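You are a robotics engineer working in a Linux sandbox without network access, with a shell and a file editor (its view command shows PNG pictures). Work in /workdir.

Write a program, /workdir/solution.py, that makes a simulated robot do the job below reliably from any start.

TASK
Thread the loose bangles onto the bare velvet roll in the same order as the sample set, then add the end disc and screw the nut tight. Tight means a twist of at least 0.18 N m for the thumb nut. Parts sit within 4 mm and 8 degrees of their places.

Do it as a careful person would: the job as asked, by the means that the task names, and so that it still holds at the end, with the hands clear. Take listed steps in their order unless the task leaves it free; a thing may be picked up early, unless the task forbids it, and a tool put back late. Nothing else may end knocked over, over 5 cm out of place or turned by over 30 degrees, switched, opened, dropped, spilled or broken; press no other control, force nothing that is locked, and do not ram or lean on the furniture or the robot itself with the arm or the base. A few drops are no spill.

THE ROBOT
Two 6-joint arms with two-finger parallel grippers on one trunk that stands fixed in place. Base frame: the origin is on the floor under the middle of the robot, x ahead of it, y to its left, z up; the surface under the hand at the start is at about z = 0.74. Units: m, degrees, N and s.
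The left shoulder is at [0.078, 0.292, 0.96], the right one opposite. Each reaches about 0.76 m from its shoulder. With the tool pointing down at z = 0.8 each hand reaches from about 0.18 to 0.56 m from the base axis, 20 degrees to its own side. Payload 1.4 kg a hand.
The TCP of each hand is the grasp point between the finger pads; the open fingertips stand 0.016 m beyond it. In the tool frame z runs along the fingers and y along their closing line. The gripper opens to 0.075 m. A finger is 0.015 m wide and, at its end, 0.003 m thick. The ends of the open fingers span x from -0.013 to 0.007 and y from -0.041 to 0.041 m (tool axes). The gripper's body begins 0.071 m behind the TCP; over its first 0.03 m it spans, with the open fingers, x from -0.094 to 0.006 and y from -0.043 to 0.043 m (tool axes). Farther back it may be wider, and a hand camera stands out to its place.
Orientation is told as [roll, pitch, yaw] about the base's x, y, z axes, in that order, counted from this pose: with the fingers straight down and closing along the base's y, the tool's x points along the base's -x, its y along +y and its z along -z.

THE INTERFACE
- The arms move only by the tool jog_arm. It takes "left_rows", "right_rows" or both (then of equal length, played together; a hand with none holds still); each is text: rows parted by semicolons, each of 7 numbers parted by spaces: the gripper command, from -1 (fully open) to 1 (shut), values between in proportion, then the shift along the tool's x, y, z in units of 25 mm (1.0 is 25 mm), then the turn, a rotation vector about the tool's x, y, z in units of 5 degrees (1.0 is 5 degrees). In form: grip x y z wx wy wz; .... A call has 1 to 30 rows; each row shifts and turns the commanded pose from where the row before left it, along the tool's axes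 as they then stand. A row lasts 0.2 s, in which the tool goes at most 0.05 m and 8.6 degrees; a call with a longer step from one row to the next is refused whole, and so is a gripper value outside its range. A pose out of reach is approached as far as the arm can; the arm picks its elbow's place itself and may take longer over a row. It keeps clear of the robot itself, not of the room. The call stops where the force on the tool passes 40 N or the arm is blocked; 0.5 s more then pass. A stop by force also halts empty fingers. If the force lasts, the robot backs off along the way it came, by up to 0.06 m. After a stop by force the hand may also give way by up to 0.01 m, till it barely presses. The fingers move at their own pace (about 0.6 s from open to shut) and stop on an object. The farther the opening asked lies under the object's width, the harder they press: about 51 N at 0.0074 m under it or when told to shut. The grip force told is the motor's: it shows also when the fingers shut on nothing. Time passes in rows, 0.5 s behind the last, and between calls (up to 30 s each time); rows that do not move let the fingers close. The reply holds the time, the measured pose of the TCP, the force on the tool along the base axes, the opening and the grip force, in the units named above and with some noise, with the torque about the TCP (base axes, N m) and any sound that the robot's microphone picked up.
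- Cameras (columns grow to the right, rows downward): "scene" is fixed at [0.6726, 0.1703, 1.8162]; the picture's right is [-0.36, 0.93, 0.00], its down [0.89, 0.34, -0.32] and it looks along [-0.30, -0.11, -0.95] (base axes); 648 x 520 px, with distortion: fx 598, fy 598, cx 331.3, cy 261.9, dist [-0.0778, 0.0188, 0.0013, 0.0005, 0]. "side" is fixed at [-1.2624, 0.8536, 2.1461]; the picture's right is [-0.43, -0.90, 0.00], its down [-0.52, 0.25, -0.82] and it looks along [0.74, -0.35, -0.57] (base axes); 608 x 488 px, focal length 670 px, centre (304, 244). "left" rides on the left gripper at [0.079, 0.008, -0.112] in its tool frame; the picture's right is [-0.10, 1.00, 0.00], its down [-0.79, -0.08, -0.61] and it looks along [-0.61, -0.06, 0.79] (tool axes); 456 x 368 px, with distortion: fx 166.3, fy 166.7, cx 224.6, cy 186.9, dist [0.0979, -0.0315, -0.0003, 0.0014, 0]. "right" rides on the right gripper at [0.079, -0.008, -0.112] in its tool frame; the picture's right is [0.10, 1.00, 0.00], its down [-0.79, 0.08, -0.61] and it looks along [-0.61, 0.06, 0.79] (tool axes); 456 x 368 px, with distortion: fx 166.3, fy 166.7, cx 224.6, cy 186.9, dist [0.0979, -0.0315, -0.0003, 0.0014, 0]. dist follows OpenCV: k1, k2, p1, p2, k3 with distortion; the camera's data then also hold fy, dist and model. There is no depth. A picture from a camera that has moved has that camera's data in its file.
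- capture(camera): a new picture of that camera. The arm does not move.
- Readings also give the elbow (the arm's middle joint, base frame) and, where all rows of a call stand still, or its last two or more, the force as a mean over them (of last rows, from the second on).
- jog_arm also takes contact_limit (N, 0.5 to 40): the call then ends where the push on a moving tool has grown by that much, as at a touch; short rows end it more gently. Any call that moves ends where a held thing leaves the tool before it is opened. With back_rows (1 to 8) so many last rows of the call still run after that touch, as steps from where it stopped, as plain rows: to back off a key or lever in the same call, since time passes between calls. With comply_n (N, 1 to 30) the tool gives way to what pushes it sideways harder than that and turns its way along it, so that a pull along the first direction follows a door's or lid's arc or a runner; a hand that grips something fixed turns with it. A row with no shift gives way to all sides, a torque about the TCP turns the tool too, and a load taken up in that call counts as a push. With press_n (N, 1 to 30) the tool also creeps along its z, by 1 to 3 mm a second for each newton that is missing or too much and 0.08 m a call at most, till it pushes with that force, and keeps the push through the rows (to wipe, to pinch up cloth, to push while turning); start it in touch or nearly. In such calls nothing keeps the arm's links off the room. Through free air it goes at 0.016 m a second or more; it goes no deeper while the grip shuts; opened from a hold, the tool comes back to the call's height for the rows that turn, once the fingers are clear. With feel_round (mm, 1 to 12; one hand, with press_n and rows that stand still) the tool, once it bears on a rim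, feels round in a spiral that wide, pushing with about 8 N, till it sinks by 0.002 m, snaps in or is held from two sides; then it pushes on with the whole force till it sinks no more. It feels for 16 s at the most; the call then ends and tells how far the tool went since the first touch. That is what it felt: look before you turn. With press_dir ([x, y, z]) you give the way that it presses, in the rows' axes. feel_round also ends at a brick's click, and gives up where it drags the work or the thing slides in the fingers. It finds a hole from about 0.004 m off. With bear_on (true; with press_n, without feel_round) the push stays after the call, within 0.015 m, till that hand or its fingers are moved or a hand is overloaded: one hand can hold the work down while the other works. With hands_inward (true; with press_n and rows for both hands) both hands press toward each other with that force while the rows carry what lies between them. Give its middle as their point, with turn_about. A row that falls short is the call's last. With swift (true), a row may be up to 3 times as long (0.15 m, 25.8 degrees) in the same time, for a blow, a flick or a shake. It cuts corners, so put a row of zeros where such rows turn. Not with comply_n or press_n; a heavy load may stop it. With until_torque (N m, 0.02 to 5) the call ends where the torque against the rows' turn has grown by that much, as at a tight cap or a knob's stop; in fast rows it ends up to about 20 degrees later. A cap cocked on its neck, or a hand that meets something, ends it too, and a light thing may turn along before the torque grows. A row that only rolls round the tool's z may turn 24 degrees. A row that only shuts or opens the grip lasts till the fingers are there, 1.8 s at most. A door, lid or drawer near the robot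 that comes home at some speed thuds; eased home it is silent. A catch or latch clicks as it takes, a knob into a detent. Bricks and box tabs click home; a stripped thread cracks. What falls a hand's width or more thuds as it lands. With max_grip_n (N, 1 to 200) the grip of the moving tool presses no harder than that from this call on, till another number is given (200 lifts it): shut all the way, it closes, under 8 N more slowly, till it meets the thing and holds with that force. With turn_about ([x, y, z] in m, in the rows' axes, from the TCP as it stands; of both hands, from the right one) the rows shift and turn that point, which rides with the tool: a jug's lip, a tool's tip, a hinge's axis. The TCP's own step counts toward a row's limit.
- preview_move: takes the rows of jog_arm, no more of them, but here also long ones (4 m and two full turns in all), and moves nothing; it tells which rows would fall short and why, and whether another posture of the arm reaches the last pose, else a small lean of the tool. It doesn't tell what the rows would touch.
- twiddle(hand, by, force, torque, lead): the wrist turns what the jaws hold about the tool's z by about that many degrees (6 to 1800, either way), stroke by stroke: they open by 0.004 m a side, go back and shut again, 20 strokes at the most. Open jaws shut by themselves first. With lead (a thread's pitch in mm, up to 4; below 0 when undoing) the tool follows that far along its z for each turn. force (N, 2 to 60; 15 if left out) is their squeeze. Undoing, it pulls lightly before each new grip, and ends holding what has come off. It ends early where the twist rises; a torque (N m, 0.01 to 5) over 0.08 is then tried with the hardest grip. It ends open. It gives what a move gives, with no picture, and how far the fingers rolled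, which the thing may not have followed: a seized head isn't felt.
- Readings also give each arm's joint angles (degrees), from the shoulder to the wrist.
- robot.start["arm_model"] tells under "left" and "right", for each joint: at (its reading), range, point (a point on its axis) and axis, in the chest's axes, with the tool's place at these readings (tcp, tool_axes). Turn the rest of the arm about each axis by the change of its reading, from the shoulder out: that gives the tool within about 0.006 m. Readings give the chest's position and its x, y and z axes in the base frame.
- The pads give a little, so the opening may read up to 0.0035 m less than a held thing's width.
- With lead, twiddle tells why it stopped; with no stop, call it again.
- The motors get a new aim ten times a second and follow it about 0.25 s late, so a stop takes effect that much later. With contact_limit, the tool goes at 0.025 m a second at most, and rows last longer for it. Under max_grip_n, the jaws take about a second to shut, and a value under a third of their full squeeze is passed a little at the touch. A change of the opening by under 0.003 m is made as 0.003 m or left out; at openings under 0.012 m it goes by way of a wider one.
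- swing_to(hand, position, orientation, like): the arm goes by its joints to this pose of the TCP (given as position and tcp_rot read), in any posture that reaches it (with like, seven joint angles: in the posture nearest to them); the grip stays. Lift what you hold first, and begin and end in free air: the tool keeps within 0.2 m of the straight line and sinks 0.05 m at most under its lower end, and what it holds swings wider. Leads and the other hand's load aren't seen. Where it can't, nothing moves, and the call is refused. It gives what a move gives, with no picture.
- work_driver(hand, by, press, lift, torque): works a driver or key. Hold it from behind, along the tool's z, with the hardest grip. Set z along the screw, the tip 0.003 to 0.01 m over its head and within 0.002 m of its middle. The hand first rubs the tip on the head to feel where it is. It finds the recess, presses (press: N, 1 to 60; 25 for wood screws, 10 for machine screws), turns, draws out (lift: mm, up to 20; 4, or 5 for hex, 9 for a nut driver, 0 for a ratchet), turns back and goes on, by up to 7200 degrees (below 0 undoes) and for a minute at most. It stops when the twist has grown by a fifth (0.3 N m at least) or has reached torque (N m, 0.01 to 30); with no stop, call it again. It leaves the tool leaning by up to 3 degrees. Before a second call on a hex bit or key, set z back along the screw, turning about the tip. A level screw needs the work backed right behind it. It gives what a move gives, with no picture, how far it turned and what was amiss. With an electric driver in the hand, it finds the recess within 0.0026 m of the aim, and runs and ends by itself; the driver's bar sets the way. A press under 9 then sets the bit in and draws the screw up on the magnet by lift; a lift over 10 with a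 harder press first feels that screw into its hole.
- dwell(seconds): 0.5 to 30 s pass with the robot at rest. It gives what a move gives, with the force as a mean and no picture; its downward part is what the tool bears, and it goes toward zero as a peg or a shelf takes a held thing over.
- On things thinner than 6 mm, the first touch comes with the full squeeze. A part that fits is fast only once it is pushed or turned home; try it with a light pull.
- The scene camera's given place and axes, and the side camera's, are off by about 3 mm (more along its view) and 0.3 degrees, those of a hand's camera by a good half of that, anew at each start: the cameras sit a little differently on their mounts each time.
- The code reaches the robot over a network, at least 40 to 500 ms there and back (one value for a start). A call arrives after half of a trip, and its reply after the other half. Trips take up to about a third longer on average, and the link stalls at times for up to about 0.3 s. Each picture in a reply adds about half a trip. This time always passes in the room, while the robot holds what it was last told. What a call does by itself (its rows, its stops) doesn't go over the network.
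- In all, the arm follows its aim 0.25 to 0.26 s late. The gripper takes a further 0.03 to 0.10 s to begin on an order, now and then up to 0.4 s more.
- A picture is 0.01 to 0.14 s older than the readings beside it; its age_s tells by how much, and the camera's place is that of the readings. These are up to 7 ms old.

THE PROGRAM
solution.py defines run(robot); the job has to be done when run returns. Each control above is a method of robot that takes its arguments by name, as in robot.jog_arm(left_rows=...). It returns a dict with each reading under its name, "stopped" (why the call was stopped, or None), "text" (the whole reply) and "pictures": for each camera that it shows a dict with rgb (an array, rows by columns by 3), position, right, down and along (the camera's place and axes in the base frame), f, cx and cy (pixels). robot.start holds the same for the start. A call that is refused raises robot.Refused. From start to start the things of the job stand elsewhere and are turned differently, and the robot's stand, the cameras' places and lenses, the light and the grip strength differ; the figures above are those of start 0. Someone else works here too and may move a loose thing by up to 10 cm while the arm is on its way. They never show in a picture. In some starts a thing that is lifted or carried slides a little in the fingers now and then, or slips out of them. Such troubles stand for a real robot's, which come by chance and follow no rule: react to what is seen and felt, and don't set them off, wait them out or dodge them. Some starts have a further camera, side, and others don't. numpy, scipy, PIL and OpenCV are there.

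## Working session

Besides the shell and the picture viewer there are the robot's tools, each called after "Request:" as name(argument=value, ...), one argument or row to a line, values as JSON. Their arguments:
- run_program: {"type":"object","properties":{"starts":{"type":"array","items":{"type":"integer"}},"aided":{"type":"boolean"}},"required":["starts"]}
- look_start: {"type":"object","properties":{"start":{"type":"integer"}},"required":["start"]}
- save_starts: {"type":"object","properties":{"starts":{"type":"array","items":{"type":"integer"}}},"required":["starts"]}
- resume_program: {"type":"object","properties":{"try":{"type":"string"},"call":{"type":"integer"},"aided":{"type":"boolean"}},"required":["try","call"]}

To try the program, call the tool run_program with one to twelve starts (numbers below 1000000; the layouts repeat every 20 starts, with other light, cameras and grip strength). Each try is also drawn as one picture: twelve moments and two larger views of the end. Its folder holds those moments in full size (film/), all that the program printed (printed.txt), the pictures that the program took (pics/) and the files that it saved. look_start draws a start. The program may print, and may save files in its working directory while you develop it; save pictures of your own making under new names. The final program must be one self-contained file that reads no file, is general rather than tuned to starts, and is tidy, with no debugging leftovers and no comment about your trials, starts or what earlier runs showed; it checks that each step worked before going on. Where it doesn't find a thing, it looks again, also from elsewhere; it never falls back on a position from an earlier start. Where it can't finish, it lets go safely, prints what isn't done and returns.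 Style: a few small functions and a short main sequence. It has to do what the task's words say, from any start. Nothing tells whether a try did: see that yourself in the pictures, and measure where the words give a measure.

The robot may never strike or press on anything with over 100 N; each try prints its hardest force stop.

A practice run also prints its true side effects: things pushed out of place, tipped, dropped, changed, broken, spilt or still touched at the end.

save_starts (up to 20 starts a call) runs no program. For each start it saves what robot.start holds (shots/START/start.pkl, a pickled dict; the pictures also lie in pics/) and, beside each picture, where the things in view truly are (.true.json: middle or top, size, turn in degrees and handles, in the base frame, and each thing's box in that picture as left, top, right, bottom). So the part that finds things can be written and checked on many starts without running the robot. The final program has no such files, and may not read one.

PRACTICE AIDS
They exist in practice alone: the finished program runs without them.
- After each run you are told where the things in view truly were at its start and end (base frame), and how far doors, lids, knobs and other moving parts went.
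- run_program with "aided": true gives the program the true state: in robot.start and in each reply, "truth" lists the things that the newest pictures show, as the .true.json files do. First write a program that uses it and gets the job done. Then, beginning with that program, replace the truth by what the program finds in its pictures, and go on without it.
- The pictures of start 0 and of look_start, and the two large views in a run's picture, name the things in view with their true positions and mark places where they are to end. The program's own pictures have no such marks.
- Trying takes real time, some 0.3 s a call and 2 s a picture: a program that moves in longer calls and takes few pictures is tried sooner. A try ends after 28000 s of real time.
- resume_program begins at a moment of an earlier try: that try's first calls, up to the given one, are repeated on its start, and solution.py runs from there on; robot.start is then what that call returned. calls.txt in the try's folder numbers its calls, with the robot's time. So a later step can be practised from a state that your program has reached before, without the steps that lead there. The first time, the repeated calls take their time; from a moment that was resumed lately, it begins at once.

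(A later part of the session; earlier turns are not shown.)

```bash
cd /workdir; cat src/30_vision.py
```

```text
# ---------------------------------------------------------------- seeing

def camera_pose(picture):
    axes = np.column_stack([picture["right"], picture["down"], picture["along"]])
    return np.array(picture["position"], float), Rotation.from_matrix(axes).as_matrix()


class View:
    """A hand camera's picture together with where the camera and the tool really were."""

    def __init__(self, picture, arm):
        eye, axes = camera_pose(picture)
        R = axes @ arm.mount[1].T
        self.q = arm.chain.angles(eye - R @ arm.mount[0], R)
        (self.eye, self.axes), self.tool, self.gap = arm.camera(self.q), arm.true(self.q), picture["gap"]
        self.rgb = picture["rgb"].astype(np.float32) + 12
        self.focal = np.array([picture["f"], picture.get("fy", picture["f"])])
        self.middle, self.lens = np.array([picture["cx"], picture["cy"]]), picture.get("dist", np.zeros(5))
        self.arm, self.screens = arm, arm.world.screens()  # (shape, centre, axis) of solids that may stand in the way

    def pixel(self, points):
        local = (points - self.eye) @ self.axes
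        x, y = np.moveaxis(local[..., :2] / np.maximum(local[..., 2:], 1e-3), -1, 0)
        k1, k2, p1, p2, k3 = self.lens
        r2 = np.minimum(x * x + y * y, 3.2)
        grow = 1 + r2 * (k1 + r2 * (k2 + r2 * k3))
        bent = [x * grow + 2 * p1 * x * y + p2 * (r2 + 2 * x * x), y * grow + p1 * (r2 + 2 * y * y) + 2 * p2 * x * y]
        return np.stack(bent, -1) * self.focal + self.middle

    def read(self, pixels):
        grid = pixels.reshape(-1, pixels.shape[-2], 2).astype(np.float32)
        values = cv2.remap(self.rgb, grid, None, cv2.INTER_CUBIC, borderMode=cv2.BORDER_REPLICATE)
        return np.maximum(values, 8).reshape(*pixels.shape[:-1], 3)

    def colours(self, points):
        """Logarithms of red, green and blue at points in the room."""
        return np.log(self.read(self.pixel(points)))

    def framed(self, points):
        """Which points lie inside the picture and not behind the gripper or the platform."""
        pixels = self.pixel(points)
        inside = ((pixels > 2) & (pixels < np.array(self.rgb.shape[1::-1]) - 3)).all(-1)
        eye, ray = (self.eye - self.tool[0]) @ self.tool[1], (points - self.eye) @ self.tool[1]
        with np.errstate(all="ignore"):
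            _, y, z = np.moveaxis(eye + ray * (0.007 - eye[0]) / ray[..., :1], -1, 0)
        beside = abs(y) - self.gap / 2
        finger = (z < 0.022) & (beside > -0.002 - 0.3 * (0.016 - z).clip(0)) & (beside < 0.006 + 0.5 * (0.016 - z))
        finger &= abs(eye[1] + ray[..., 1]) > self.gap / 2 + 0.003
        over = points + (self.eye - points) * ((PLATFORM[2] - points[..., 2:]) / (self.eye[2] - points[..., 2:])).clip(0, 1)
        return inside & (abs(over[..., :2]) > PLATFORM[:2] + 0.004).any(-1) & ~((ray[..., 0] < 0) & (finger | (z < -0.04)))

    def shows(self, points):
        seen = self.framed(points)
        for shape, centre, axis in self.screens:
            seen &= ~shape.hides((points - centre) @ frame(axis), (self.eye - centre) @ frame(axis))
        return seen


def edges(view, shape, centre, axis):
    """A shape's edges that the picture can show, counted from its centre, and their share of all its edges."""
    R = shape.squeeze @ frame(axis)
    points, tangents, weights = shape.outline(np.linalg.solve(R, view.eye - centre))
    seen = view.shows(centre + points @ R.T)
    return points[seen] @ R.T, tangents[seen] @ R.T, weights[seen], weights[seen].sum() / weights.sum()


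def tints(view, shape, centre, axis):
    """Colours found on a shape's faces, darkest first."""
    R = shape.squeeze @ frame(axis)
    points = centre + shape.surface(np.linalg.solve(R, view.eye - centre)) @ R.T
    seen = view.shows(points)
    colours = view.colours(points[seen] if seen.any() else centre[None])
    return colours[np.argsort(colours.sum(1))]


def edge_strength(view, points, tangents, weights, reach, own):
    """Contrast across edges, for every half pixel up to `reach` beside them.

    Given the thing's `own` colour, its contours count only where they lead from the background to that colour.
    """
    pixels = view.pixel(points)
    along = unit(view.pixel(points + 1e-4 * tangents) - pixels)
    across, offsets = along[:, ::-1] * [1, -1], np.arange(-reach - 0.5, reach + 0.6, 0.5)
    line = pixels[:, None] + offsets[:, None] * across[:, None]
    profile = sum(view.read(line + shift * along[:, None]) for shift in (-1, 0, 1)) / 3
    level = profile.mean(1, keepdims=True) / 2 + profile.mean((1, 2), keepdims=True) / 2
    change = (profile[:, 2:] - profile[:, :-2]) / level
    strength = np.linalg.norm(change, axis=-1)
    if own is not None:
        strength *= ((change * (np.exp(own) - profile[:, :2].mean(1, keepdims=True))).sum(-1) > 0) | (weights < 1)[:, None]
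    return pixels, across, offsets[1:-1], strength


def fit(view, shape, centre, axis=UP, slack=0.02, sway=10.0, rise=None, widths=(2, 1.5, 1, 0.7), plain=True):
    """Slide a shape onto its edges in the picture; returns centre, axis and how well they show (0 to 1).

    `slack` and `rise` (m) and `sway` (degrees) tell how far off the first guess may be; `plain` things have one colour.
    """
    trust = np.diag(np.array([slack, slack, rise or slack, np.radians(sway), np.radians(sway)]) ** -2.0)
    start, R0, moved = centre, frame(axis), np.zeros(5)
    for width in widths:
        local, tangents, weights, share = edges(view, shape, centre, axis)
        if share < 0.2:
            return centre, axis, 0.0
        R, own = np.eye(3), np.median(tints(view, shape, centre, axis), axis=0) if plain else None
        for _ in range(3):
            points = centre + local @ R.T
            pixels, across, offsets, strength = edge_strength(view, points, tangents @ R.T, weights, np.ceil(3 * width), own)
            vote = (strength + 0.01) ** 3 * np.exp(-(offsets / width) ** 2 / 2)
            off = vote @ offsets / vote.sum(1)
            weight = weights * np.minimum(4 * strength[:, abs(offsets) <= width].max(1), 1) / (1 + (off / width) ** 2)
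            ways = [X, Y, UP, np.cross(R0[:, 0], points - centre), np.cross(R0[:, 1], points - centre)]
            J = np.column_stack([((view.pixel(points + 1e-4 * way) - pixels) * across).sum(1) * 1e4 for way in ways])
            moved += np.linalg.solve(J.T * weight @ J + trust, J.T * weight @ off - trust @ moved)
            centre, tip = start + moved[:3], turn(R0[:, :2] @ np.degrees(moved[3:]))
            R, axis = turn(np.cross(axis, tip @ R0[:, 2]), 180 / np.pi) @ R, tip @ R0[:, 2]
    _, _, offsets, strength = edge_strength(view, centre + local @ R.T, tangents @ R.T, weights, 2.5, own)
    sharp = (strength[:, abs(offsets) < 0.6].max(1) - 0.02).clip(0) / (strength.max(1) + 0.02)
    return centre, axis, (sharp ** 2) @ weights / weights.sum() * min(1, 0.3 + share)


def round_things(view, height, on, off, cell=0.003):
    """Places on a level plane where a circle of radius `on` differs all round from the radii `off`."""
    grid = np.stack(np.meshgrid(np.arange(0.1, 0.78, cell), np.arange(-0.66, 0.66, cell), [height], indexing="ij"), -1)[:, :, 0]
    top = cv2.GaussianBlur(view.colours(grid), (0, 0), 0.6)
    seen = view.framed(grid) & (unit(view.eye - grid)[..., 2] > 0.5)

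    def shifted(by):
        return cv2.warpAffine(top, np.array([[1, 0, -by[1] / cell], [0, 1, -by[0] / cell]]), top.shape[1::-1])

    contrast = []
    for way in circle(16):
        here = shifted(way * on)
        steps = np.array([here - shifted(way * r) for r in off])
        contrast.append(steps.min(0).clip(0) + steps.max(0).clip(None, 0))
    contrast = np.array(contrast)
    score = np.sort((contrast * unit(contrast.mean(0))).sum(-1), axis=0)[3:9].mean(0)
    score *= ndimage.uniform_filter(seen * 1.0, int(2 * on / cell) + 3) > 0.85
    peaks = (score == ndimage.maximum_filter(score, 11)) & (score > 0.04)
    return grid[peaks][np.argsort(-score[peaks])]


Sight = namedtuple("Sight", "kind centre axis quality")
HUES = dict(blue=108, teal=173, green=228, gold=281)  # directions from grey, by (red, blue) against green
PATTERNS = dict(green=(0.028, (0.016, 0.041)), ruby=(0.028, (0.05,)), disc=(0.019, (0.041,)), nut=(0.006, (0.024,)))


def hue(colour):
    return colour[..., [0, 2]] - colour[..., 1:2] - [0.09, -0.16]


def is_velvet(colour):
    red, blue = np.moveaxis(hue(colour), -1, 0)
    return (red > 0.05) & (blue > 0.15 - 0.2 * red) & (blue < 0.5)


def named(view, kind, centre, axis):
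    """What a thing with the outline of `kind` is, by its colour; None if it is none of the parts."""
    colours = tints(view, SHAPES[kind], centre, axis)
    dark, light = np.median(colours[:len(colours) // 2 + 1], axis=0), colours[len(colours) * 3 // 4]
    ground = np.median(view.colours(centre + circle(16) * (0.025 if kind == "nut" else 0.045)), axis=0)
    shade = hue(dark) - hue(ground) * min(0.7, np.exp((dark - ground).mean())) * (kind in BANGLES)  # blur mixes the ground in
    strength, nearest = max((shade @ (turn(UP, way) @ X)[:2], name) for name, way in HUES.items())
    if kind == "nut":
        return kind if strength > 0.25 and nearest == "gold" else None
    inside = np.median(view.colours(centre + circle(12) @ frame(axis).T * 0.01), axis=0)
    solid = np.linalg.norm(inside - light) < 0.5 * np.linalg.norm(inside - ground)
    brown = min(hue(light)[0], hue(dark)[0]) > 0.04 and -0.3 < hue(light)[1] < 0.12 and (light - ground).mean() < -0.1
    if solid and brown:
        return "disc"
    faint = max(0.15, 0.055 / np.linalg.norm(view.eye - centre)) + 0.1 * (nearest == "blue")
    if strength > faint and (dark - ground).mean() < -0.2:
        return nearest
    return "ruby" if (dark - ground).mean() < -0.5 else "pearl" if (light - ground).mean() > -0.1 else None


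def recognise(view, kind, centre, axis=UP):
    """Fit a part from about here; if its colour tells of another kind, fit that one."""
    for _ in range(2):
        centre, axis, quality = fit(view, SHAPES[kind], centre, axis, sway=1 if kind == "nut" else 12)
        likely = quality and abs(centre[2] - BOARD) < 0.05 and axis[2] > 0.8 and unit(view.eye - centre) @ axis > 0.35
        name = named(view, kind, centre, axis) if likely else None
        if name in (kind, None):
            break
        kind = name
    return Sight(kind, centre, axis, quality * (name == kind))


def recognise_tilted(view, kind, centre):
    """The best fit of a part that may lie flat or aslant."""
    axes = [UP] + list(unit(UP + 0.3 * circle(5))) * (kind != "nut")
    return max((recognise(view, kind, centre, axis) for axis in axes), key=lambda sight: sight.quality)


def loose_parts(view, patterns=tuple(PATTERNS), known=()):
    """All parts that show well in a picture."""
    sights = list(known)
    for kind in patterns:
        for guess in round_things(view, BOARD + HEIGHT[kind] / 2 - 0.002, *PATTERNS[kind])[:12]:
            if view.shows(guess + circle(8) * 0.02).mean() > 0.6 and all(apart(guess, s.centre) > 0.04 or s.quality < 0.7 for s in sights):
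                sights.append((recognise_tilted if kind == "ruby" else recognise)(view, kind, guess))
    found = []
    for sight in sorted(sights, key=lambda s: -s.quality):
        if sight.quality > 0.52 and all(apart(sight.centre, s.centre) > 0.035 for s in found):
            found.append(sight)
    return found


def velvet_share(view, roll, low, high):
    """How much of a stand's front shows bare velvet between two heights; what is hidden counts half."""
    heights = np.arange(low, high, 0.001)[:, None, None]
    ways = apply(turn(UP, heading(view.eye - roll.centre) + np.linspace(-40, 40, 17)), X)
    points = (roll.centre + heights * roll.axis + np.interp(heights, [0.15, ROLL_TOP], [0.0258, 0.017]) * ways).reshape(-1, 3)
    return np.where(view.shows(points), is_velvet(view.colours(points)), 0.5).mean()


def fit_stand(view, kind, foot, parts=(), sway=4):
    """Fit the roll (carrying `parts`) or the sample set from about here."""
    shape = stand(*(parts if kind == "roll" else FULL))
    return Sight(kind, *fit(view, shape, foot, sway=sway, widths=(3, 2, 1.5, 1, 0.7), plain=False))


def recognise_stand(view, kind, foot):
    """Fit a stand that is not on the map yet; only the roll shows velvet."""
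    sight = fit_stand(view, kind, foot)
    velvet = velvet_share(view, sight, 0.07, 0.15)
    return sight._replace(quality=sight.quality * (velvet > 0.6 if kind == "roll" else velvet < 0.35))


def stand_guesses(view):
    """Where a round base shows, or a nut or stud on top of a stand."""
    bases, tops = round_things(view, BOARD + 0.012, 0.046, (0.066,)), round_things(view, BOARD + 0.168, 0.02, (0.04,))
    return np.vstack([bases[:4], tops[:3]]) * [1, 1, 0] + BOARD * UP


def caught_bangle(view, roll, kind):
    """The best fit of a bangle that hangs aslant on the roll's top; its quality counts only as far as it hides the velvet."""
    view.screens, sights = [(stand(), roll.centre, roll.axis)], []
    for tilt, height in (17, 0.142), (32, 0.143), (41, 0.146):
        for way in circle(8):
            axis, off = turn(np.cross(roll.axis, way), tilt) @ roll.axis, 0.027 * (1 - np.cos(np.radians(tilt)))
            guess = roll.centre + (height + HEIGHT[kind] * 0.4) * roll.axis + off * way
            centre, axis, quality = fit(view, SHAPES[kind], guess, axis, slack=0.002, sway=6, widths=(2, 1.2, 0.7))
            sights.append(Sight(kind, centre, axis, quality * (1 - is_velvet(tints(view, SHAPES[kind], centre, axis)).mean())))
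    return max(sights, key=lambda sight: sight.quality * (angle(sight.axis, roll.axis) > 9))


def cap_on(view, roll, kind):
    """The best fit of the disc or the nut on the roll's axis."""
    view.screens = []
    seats = [roll.centre + height * roll.axis for height in dict(disc=[0.167], nut=[NUT_HOME, NUT_SET])[kind]]
    fits = [fit(view, SHAPES[kind], seat, roll.axis, slack=0.001, rise=0.004, sway=2) for seat in seats]
    return Sight(kind, *max(fits, key=lambda found: found[2]))


BANDS = dict(gold=(0.22, -0.76, -0.27), teal=(-0.7, 0.07, -0.5), pearl=(-0.03, -0.02, 0.18), blue=(-0.28, 0.72, -0.5),
             green=(-0.6, -0.59, -0.48), ruby=(0.28, -0.1, -0.2), velvet=(0.35, 0.25, -0.15), base=(0.15, -0.06, 0))  # hue, lightness


def read_stack(view, foot, axis):
    """The bangles on a roll, bottom first: the run of known heights that best explains its bands of colour."""
    ways = apply(turn(UP, heading(view.eye - foot) + np.linspace(-40, 40, 31)), X)
    colours = view.colours(foot + np.arange(0.0105, 0.159, 0.001)[:, None, None] * axis + 0.03 * ways).mean(1)
    wood = view.colours(foot + BASE_TOP * axis + 0.041 * ways).mean()
    rows = np.column_stack([hue(colours), 0.6 * (colours.mean(1) - wood)])
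    cost = {kind: np.append(0, np.linalg.norm(rows - band, axis=1).clip(0, 0.7).cumsum()) for kind, band in BANDS.items()}
    best = {row: (cost["base"][row], ()) for row in range(14)}
    for row in range(len(rows)):
        for kind in BANGLES if row in best else ():
            for end in round(HEIGHT[kind] * 1000) + row + np.arange(-1, 3):
                if end <= len(rows):
                    option = best[row][0] + cost[kind][end] - cost[kind][row] + 0.5, best[row][1] + (kind,)
                    best[end] = min(best.get(end, option), option)
    return min((value + cost["velvet"][-1] - cost["velvet"][row], kinds) for row, (value, kinds) in best.items())[1]
```

```bash
cd /workdir; cat src/40_world.py
```

```text
# ---------------------------------------------------------------- map and self-calibration

# How far an arm's readings may be off: six joint offsets, two sags, the mount, the camera's place and turn.
DOUBT = np.array([0.5, 1, 1, 3.5, 2, 3.5, 0.5, 0.4] + [0.01] * 3 + [0.002] * 3 + [0.2] * 3)
PLAY = np.array([0.06, 0.06, 0.06, 0.1, 0.1, 0.1])  # degrees of backlash


class Thing:
    """A part or a stand on the map; its place is kept in the world's filter."""

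    def __init__(self, world, sight):
        self.world, self.slot = world, len(world.state) + np.arange(3)
        self.votes, self.checked = Counter({sight.kind: 0}), False
        world.state, world.cover = np.append(world.state, sight.centre), np.pad(world.cover, (0, 3))
        self.put(sight.centre)

    @property
    def kind(self):
        return self.votes.most_common(1)[0][0]

    @property
    def place(self):
        return self.world.state[self.slot]

    @property
    def axis(self):
        return unit(self.tilts) if angle(unit(self.tilts), UP) > 5 else UP

    def put(self, place):
        """Forget where it was: it lies about here, on the board or the table, or hangs on the roll."""
        loose = self.kind in HEIGHT
        cover = self.world.cover
        cover[self.slot] = cover[:, self.slot] = 0
        cover[self.slot, self.slot] = np.square([0.05, 0.05, 0.007 if loose else 0.0005])
        low = BOARD + (HEIGHT[self.kind] / 2 - 0.002 if loose else 0)
        self.world.state[self.slot] = [*place[:2], place[2] if loose and place[2] > BOARD + 0.1 else low]
        self.tilts = 1e-6 * UP  # weighted sum of the axes seen

    def loosen(self, by):
        """Let the next pictures count for more than the earlier ones."""
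        self.world.cover[self.slot, self.slot] += by ** 2
        self.tilts = unit(self.tilts) * 0.1


class World:
    """One Kalman filter for both arms' errors and the places of all things seen."""

    def __init__(self):
        self.state, self.cover = np.zeros(2 * len(DOUBT)), np.diag(np.tile(DOUBT, 2) ** 2)
        self.things, self.stands, self.vacated = [], {}, []
        self.stack, self.parts = (), ()  # the parts on the roll, and all that belong there
        self.caught = None  # a bangle that hangs aslant on the roll
        self.shifts = itertools.cycle([0, 1, -1])  # each tour of the table looks from other places

    def screens(self):
        return [(stand(*(self.stack if kind == "roll" else FULL)), thing.place, UP) for kind, thing in self.stands.items()]

    def match(self, sights, reach):
        """Pair sights with the things on the map; what is not on it yet is added."""
        pairs = {}
        for sight in sights:
            def distance(thing):
                return apart(thing.place, sight.centre) * (1 if thing.kind == sight.kind else reach / 0.035)

            thing = min(self.things, key=distance, default=None)
            if thing is None or distance(thing) > reach:
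                thing = Thing(self, sight)
                self.things.append(thing)
            pairs.setdefault(thing, sight)
        return pairs

    def take_in(self, view, pairs):
        """Learn from what one picture shows; the nearer a thing, the more its kind and tilt count."""
        points = []
        for thing, sight in pairs.items():
            weight = (sight.quality * 0.3 / np.linalg.norm(sight.centre - view.eye)) ** 3
            thing.votes[sight.kind] += weight
            for height in [0.0, ROLL_TOP] if sight.kind == "roll" else [0.0]:
                points.append((thing, height, view.axes.T @ (sight.centre + height * sight.axis - view.eye)))
            if sight.kind == thing.kind:
                thing.tilts = thing.tilts + weight * sight.axis
        if points:
            self.update(view.arm, view.q, points)

    def update(self, arm, q, sights):
        """Take in points seen from joint angles `q`: (thing, height above its place, point in the camera's frame)."""
        state = self.state
        self.cover[arm.slot[:6], arm.slot[:6]] += 0.02 ** 2  # the offsets change a little with the posture
        for _ in range(3):
            trials = state[arm.slot] + np.vstack([0 * DOUBT, np.diag(DOUBT * 1e-3)])
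            eyes, axes = arm.camera(q, trials)
            H, miss = np.zeros((len(sights), 3, len(state))), np.zeros((len(sights), 3))
            noise = np.zeros((len(sights), 3, len(sights), 3))
            for i, (thing, height, point) in enumerate(sights):
                expected = apply(axes.transpose(0, 2, 1), state[thing.slot] + height * UP - eyes)
                H[i][:, arm.slot] = (expected[1:] - expected[0]).T / (DOUBT * 1e-3)
                H[i][:, thing.slot], miss[i] = axes[0].T, point - expected[0]
                far, depth = np.linalg.norm(point), dict(nut=0.04, pearl=0.025, ruby=0.02, sample=0.03).get(thing.kind, 0.01)
                own = (0.0003 ** 2 + (0.002 * far) ** 2) * np.eye(3) + depth ** 2 * (1 + (far / 0.25) ** 2) * np.outer(point, point)
                noise[i, :, i] = own * max(1, miss[i] @ np.linalg.solve(own, miss[i]) / 9 if state is not self.state else 1)
            H, noise = H.reshape(-1, len(state)), noise.reshape(miss.size, -1)
            play = H[:, arm.slot[:6]] * PLAY
            gain = np.linalg.solve(H @ self.cover @ H.T + noise + play @ play.T, H @ self.cover).T
            state = self.state + gain @ (miss.ravel() + H @ (state - self.state))
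        self.state, self.cover = state, self.cover - gain @ H @ self.cover
        self.cover = (self.cover + self.cover.T) / 2
```

```bash
cd /workdir; cat src/50_arm.py
```

```text
# ---------------------------------------------------------------- arms

OPEN = 0.075
TRAVEL = 1.0  # height at which the hands pass over everything
RUN_UP = np.array([1.5, -2.5, -2.5, 3.0, 0, 0])  # degrees; more than the joints' friction holds back


Held = namedtuple("Held", "kind centre lean")  # a part's middle in the tool's frame, and the lean at which it is level


class Setback(Exception):
    """A step did not work, and may be tried again."""


class Arm:
    """One arm. Joint angles are as the motors read them; places and axes are true ones."""

    def __init__(self, robot, side, world):
        self.robot, self.side, self.world = robot, side, world
        self.out = 1 if side == "left" else -1
        self.slot = np.arange(len(DOUBT)) + len(DOUBT) * (side == "right")
        self.chain = Chain(robot.start["arm_model"][side], np.array(robot.start["chest position"]))
        self.read(robot.start)
        (p, R), (eye, axes) = self.chain.pose(self.q), camera_pose(robot.start["pictures"][side])
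        self.mount = R.T @ (eye - p), R.T @ axes
        self.aim, self.gap = self.q, OPEN
        self.lag, self.settled = np.array([0.001, -0.0015, -0.006]), 0  # outward, sideways and up
        self.held = None
        self.other, self.parked = None, False

    def read(self, reply):
        self.reply = {key[len(self.side) + 1:]: value for key, value in reply.items() if key.startswith(self.side)}
        roll, pitch, yaw = self.reply["tcp_rot"]
        self.q = self.chain.angles(np.array(self.reply["position"]), tool_axes(yaw, -pitch, roll))

    def offsets(self, q, errors):
        reach = (apart(self.chain.pose(q)[0], self.chain.shoulder) - 0.35) / 0.15
        return errors[..., :6] + errors[..., 6:8] @ np.eye(6)[1:3] * reach[..., None]

    def true(self, q, errors=None):
        errors = self.world.state[self.slot] if errors is None else errors
        p, R = self.chain.pose(q + self.offsets(q, errors))
        return p + errors[..., 8:11], R

    def camera(self, q, errors=None):
        errors = self.world.state[self.slot] if errors is None else errors
        p, R = self.true(q, errors)
        return p + apply(R, self.mount[0] + errors[..., 11:14]), R @ self.mount[1] @ turn(errors[..., 14:17])

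    def angles(self, p, R):
        errors = self.world.state[self.slot]
        q = self.chain.angles(p - errors[8:11], R)
        return q - self.offsets(np.nan_to_num(q) - errors[:6], errors)

    def picture(self):
        return dict(self.robot.capture(camera=self.side)["pictures"][self.side], gap=self.reply["finger_gap"])

    def look(self):
        return View(self.picture(), self)

    def send(self, aims, **options):
        """Run through joint aims, in rows short enough for jog_arm; returns why it stopped, if it did."""
        aims = np.vstack([self.aim, aims]).clip(self.chain.low + 0.2, self.chain.high - 0.2)
        if np.isnan(aims).any():
            raise Setback("a pose is out of reach")
        counts = (abs(np.diff(aims, axis=0)) @ [1.5, 1.3, 1.2, 1, 1, 1] / 8.2).astype(int) + 1
        aims = np.vstack([self.aim] + [np.linspace(a, b, n + 1)[1:] for a, b, n in zip(aims, aims[1:], counts)])
        p, R = self.chain.pose(aims[:31])
        back = R[:-1].transpose(0, 2, 1)
        rows = np.column_stack([np.full(len(back), 1 - 2 * self.gap / OPEN), apply(back, np.diff(p, axis=0)) / 0.025,
                                Rotation.from_matrix(back @ R[1:]).as_rotvec(degrees=True) / 5])
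        text = ";".join(" ".join(f"{value:.5f}" for value in row) for row in rows)
        reply = self.robot.jog_arm(**{self.side + "_rows": text}, **options)
        self.read(reply)
        stopped, done = reply["stopped"], len(rows)
        if not stopped and "out of reach" in reply["text"]:  # the robot has cut its aim short; tell it where the arm is
            stopped = "it would meet the robot or leave its reach"
            with contextlib.suppress(self.robot.Refused):
                self.robot.swing_to(hand=self.side, position=self.reply["position"], orientation=self.reply["tcp_rot"])
        self.aim = self.q if stopped else aims[done]
        if stopped and "left the tool" in stopped:  # a light grip is also told as lost; the next picture settles it
            stopped, done = None, np.linalg.norm(aims[:done] - self.q, axis=1).argmin()
        return stopped or (self.send(aims[done + 1:], **options) if done + 1 < len(aims) else None)

    def follow(self, aims):
        stopped = self.send(aims)
        if stopped:
            raise Setback(f"the {self.side} arm stopped: {stopped}")

    def settle(self, p, R, within=1.0):
        """Come down onto a pose with a run-up in each joint, so that friction leaves about the same lag as last time."""
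        facing = turn(UP, heading(p - self.chain.shoulder))
        for _ in range(6):
            self.follow(self.angles(p + facing @ self.lag, R) + np.array([1, 1, 0.6, 0.3, 0.1, 0, 0])[:, None] * RUN_UP)
            here, axes = self.true(self.q)
            miss = p + R @ GRIP - here - axes @ GRIP
            self.settled += 1
            self.lag = (self.lag + miss @ facing * max(0.3, 0.8 / self.settled ** 0.5)).clip(-0.02, 0.02)
            dbg('settle', self, miss)
            if np.linalg.norm(miss * [1, 1, 0.15]) < within:
                break

    def sink(self, depth):
        """Go on straight down from a settled pose; returns how far the hand went."""
        p, R = self.true(self.q)
        self.follow(self.aim - self.angles(p, R) + self.angles(p - np.linspace(0, depth, 7)[1:, None] * UP, R))
        return p[2] - self.true(self.q)[0][2]

    def slide(self, by):
        """Shift the hand along a straight line."""
        p, R = self.true(self.q)
        self.follow(self.angles(p + np.linspace(0, 1, 5)[1:, None] * by, R))

    def grip(self, *gaps):
        """The fingers overshoot a long step, so a gentle grip is made in several."""
        for self.gap in gaps:
            self.send([self.aim] * 2)

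    def column(self, p, R):
        """Joint angles from a pose straight up to the height of travel, leaning outward as far as the reach needs."""
        rise = np.maximum(TRAVEL - p[..., 2], 0)[..., None, None] * np.linspace(0, 1, 7)[:, None]
        tips = turn(np.cross(unit((p - self.chain.shoulder) * [1, 1, 0]), UP)[..., None, :], np.arange(0, 60, 2.5))
        q = self.angles(p[..., None, None, :] + rise[..., None] * UP, (tips @ R[..., None, :, :])[..., None, :, :, :])
        least = np.argmax(self.chain.margin(q) > 2, axis=-1)
        return np.take_along_axis(q, least[..., None, None], axis=-2)[..., 0, :]

    def visit(self, p, R, alone=True):
        """Up, across and down to a pose; as a rule once the other arm is out of the way."""
        if alone and not self.other.parked:
            self.other.park()
        self.parked, self.settled = False, 0
        here, axes = self.true(self.q)
        near = np.linalg.norm(p - here) < 0.02 and Rotation.from_matrix(axes.T @ R).magnitude() < 0.3
        self.follow([self.angles(p, R)] if near else np.vstack([self.column(here, axes), self.column(p, R)[::-1]]))

    def park(self):
        rest = self.column(np.array([0.2, 0.52 * self.out, TRAVEL + 0.01]), tool_axes(30 * self.out, 0))
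        self.follow(np.vstack([self.column(*self.true(self.q)), rest[-1]]))
        self.parked = True


# ---------------------------------------------------------------- planning

GRIP = np.array([0.001, 0, 0.012])  # the point of the tool that goes onto a part's axis
TIPS = np.array([[0.007, 0, 0.016], [-0.009, 0, 0.016]])  # the corners of the fingers' ends
FINGER = [(-0.009, 0.0395, 0.012, 0.004), (0.003, 0.0395, 0.012, 0.004), (-0.02, 0.044, -0.01, 0.009), (0, 0.044, -0.01, 0.008),
          (-0.04, 0.046, -0.03, 0.01), (-0.005, 0.046, -0.035, 0.012), (-0.075, 0.05, -0.06, 0.016),
          (-0.04, 0.05, -0.06, 0.016), (-0.005, 0.05, -0.06, 0.016), (-0.07, 0.02, -0.098, 0.028), (-0.02, 0.02, -0.098, 0.028)]
HAND = np.array([(x, side * y, z, r) for x, y, z, r in FINGER for side in (1, -1)]
                + [(0.04, 0, -0.12, 0.025), (0.085, 0, -0.12, 0.022), (-0.044, 0, -0.166, 0.045)])  # balls that fill the hand
HOVER = 0.04
STEP = 12  # degrees of the nut's turn between two readings of the twist
YAWS, LEANS = np.arange(-100.0, 101, 10), np.append(np.arange(-20.0, 36, 4), np.arange(36, 70, 6))


def hand_balls(arm, q, errors=None):
    """Centres and radii of balls that fill the hand, the wrist and the forearm at joint angles `q`."""
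    q = np.nan_to_num(q)
    p, R = arm.true(q, errors)
    wrist = p + apply(R, arm.chain.wrist)
    elbow, end, read = arm.chain.joints(q)
    links = [wrist + apply(R @ turn(UP, -q[..., 5]), -0.055 * X)] + [wrist - read + end + (elbow - end) * t for t in (0, 0.25, 0.5)]
    centres = [p[..., None, :] + HAND[:, :3] @ np.swapaxes(R, -1, -2), np.stack(links, -2)]
    return np.concatenate(centres, axis=-2), np.append(HAND[:, 3], [0.04, 0.036, 0.032, 0.032])


def beside(points, place, radius, top):
    """Distance from an upright cylinder."""
    return np.maximum(apart(points, place) - radius, points[..., 2] - top)


def from_robot(arm, points):
    """Distance from the robot's platform and from the arm's own base."""
    return np.minimum(np.linalg.norm((abs(points) - PLATFORM).clip(0), axis=-1), beside(points, arm.chain.shoulder, 0.06, 1.02))


def from_stands(world, points, skip):
    """Distance from the roll, the sample set and its card."""
    gaps = [beside(points, thing.place, 0.056, BOARD + BASE_TOP) + 0.008 for thing in world.stands.values()]
    gaps += [beside(points, thing.place, 0.031, BOARD + 0.193) for thing in world.stands.values() if thing is not skip]
    gaps += [beside(points, world.stands["sample"].place + [-0.062, y, 0], 0.012, BOARD + 0.045) + 0.008 for y in (-0.025, 0, 0.025)]
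    return np.min(gaps, axis=0)


def clearance(arm, q, skip=None):
    """Room round the hand at joint angles `q`: to what is fixed or tall, and to the loose parts.

    The robot keeps clear of itself by its readings, so the hand needs room where it is read to be, too.
    """
    (balls, radii), read = hand_balls(arm, q), hand_balls(arm, q, 0 * DOUBT)[0]
    fixed = [from_robot(arm, balls), from_robot(arm, read) - 0.007, from_stands(arm.world, balls, skip),
             balls[..., 2] - BOARD + (radii < 0.02)]
    loose = [beside(balls, thing.place, SHAPES[thing.kind].corner[:, 0].max(), thing.place[2] + 0.015)
             for thing in arm.world.things if thing is not skip]
    return [(np.min(gaps + [balls[..., 0] * 0 + 1], axis=0) - radii).min(-1) for gaps in (fixed, loose)]


def merit(arm, p, R, skip=None, rise=HOVER):
    """How good these poses are, to be reached from straight above; far below zero where they will not do."""
    q = np.concatenate([arm.angles(p, R)[..., None, :], arm.column(p + rise * UP, R)], axis=-2)
    margin = np.minimum(arm.chain.margin(q[..., 0, :]), arm.chain.margin(arm.angles(p + rise * UP, R)))
    fixed, loose = (gaps.min(-1) for gaps in clearance(arm, q, skip))
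    value = np.minimum(margin, 12) / 12 + np.minimum(fixed, 0.025) * 100 + np.minimum(loose, 0.008) * 200 - abs(q[..., 0, 5]) / 150
    return value - 100 * ((margin < 2.5) | (arm.chain.margin(q).min(-1) < 1) | (fixed < 0.002))


def hidden(arm, p, R, centre, skip):
    """The share of a part that the platform or a stand hides from the camera of a hand hovering over it."""
    eye, rim = (p + HOVER * UP + apply(R, arm.mount[0]))[..., None, None, :], centre + 0.028 * circle(6)[:, None]
    rays = rim + (eye - rim) * np.linspace(0.15, 0.9, 10)[:, None]
    return (np.minimum(from_robot(arm, rays), from_stands(arm.world, rays, skip)) < 0.001).any(-1).mean(-1)


def holding(kind, centre, axis, R):
    """Where the tool stands when it holds a part, with the fingertips just off the ground."""
    slope = abs(R[..., 2, 1]) * 0.01
    up = dict(ruby=0.004, nut=0.002).get(kind, -0.0005) + slope - HEIGHT[kind] / 2 - (axis @ R @ (TIPS - GRIP).T).min(-1)
    return centre - apply(R, GRIP) + up[..., None] * axis


def grasps(arm, kind, centre, axis=UP, skip=None, rise=HOVER):
    """For each lean, the best orientation in which to hold a part at this place, and its merit.

    The fingers close level; above all on a bangle that hangs on the roll, which would else be pressed against it.
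    """
    R = frame(axis) @ tool_axes(heading(centre - arm.chain.shoulder) + YAWS, LEANS[:, None])
    p = holding(kind, centre, axis, R)
    value = merit(arm, p, R, skip, rise) - 6 * hidden(arm, p, R, centre, skip) - (20 if centre[2] > BOARD + 0.1 else 2) * abs(R[..., 2, 1])
    return R[np.arange(len(R)), value.argmax(1)], value.max(1)


def plan_pick(arms, thing):
    """Merit, arm and orientation for taking a part; if at all possible such that this hand can put it on the roll."""
    kind, roll, options = thing.kind, thing.world.stands["roll"], []
    for arm in arms:
        R, here = grasps(arm, kind, thing.place, thing.axis, roll if thing.place[2] > BOARD + 0.1 else thing)
        there = grasps(arm, kind, roll.place + (STUD_TOP - 0.04 * (kind in BANGLES)) * UP, UP, roll, 0.05)[1]
        value = here + np.where((there > -50) & (abs(LEANS - 16) <= 16), there, -20) - abs(LEANS - 16) / 20 - (LEANS - 32).clip(0) / 4
        options.append((value.max(), arm, R[value.argmax()]))
    return max(options, key=lambda option: option[0])


def plan_carry(arm, centre, lean, skip=None, rise=HOVER):
    """Merit and yaw for holding the part in the hand at this place."""
    yaws = heading(centre - arm.chain.shoulder) + YAWS
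    R = tool_axes(yaws, lean)
    p = centre - apply(R, arm.held.centre)
    value = merit(arm, p, R, skip, rise) - 6 * hidden(arm, p, R, centre, skip)
    return value.max(), yaws[value.argmax()]


def plan_watch(arm, p, R):
    """Merit and pose for the other hand, to see the top of the roll across this hand's line of sight."""
    other, top = arm.other, arm.world.stands["roll"].place + ROLL_TOP * UP
    axes = tool_axes(heading(top - other.chain.shoulder) + YAWS, 28.0)
    backs = np.arange(0.12, 0.26, 0.02)[:, None]
    places = top + 0.07 * UP - backs[..., None] * unit(axes[..., 2] * [1, 1, 0])
    axes = np.broadcast_to(axes, (*places.shape, 3))
    mine, radii = hand_balls(arm, arm.angles(p + np.array([0, 0.03, 0.06])[:, None] * UP, R))
    theirs = hand_balls(other, other.angles(places, axes))[0][..., None, None, :]
    gap = (np.linalg.norm(theirs - mine, axis=-1) - radii - radii[:, None, None]).min((-1, -2, -3))
    across = abs(unit(axes[..., 2] * [1, 1, 0]) @ R[:, 1])
    value = merit(other, places, axes, rise=0) + 6 * across - 15 * backs - 100 * ((gap < 0.035) | (across < 0.6))
    value -= 3 * hidden(other, places - HOVER * UP, axes, top - 0.1 * UP, arm.world.stands["roll"])
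    best = np.unravel_index(value.argmax(), value.shape)
    return value[best], places[best], axes[best]


def plan_strokes(arms, nut):
    """Arm and orientations, in clockwise steps, of a wide stroke round the nut."""
    options = []
    for arm in arms:
        for lean in LEANS[abs(LEANS - 16) <= 16]:
            R = tool_axes(heading(nut - arm.chain.shoulder) + np.arange(96, -97, -STEP), lean)
            value = merit(arm, holding("nut", nut, UP, R), R, arm.world.stands["roll"], 0.01)
            options += [(count + value[first:first + count].min() - lean / 8, arm, R[first:first + count])
                        for count in range(4, 11) for first in range(len(R) - count + 1)]
    return max(options, key=lambda option: option[0])
```

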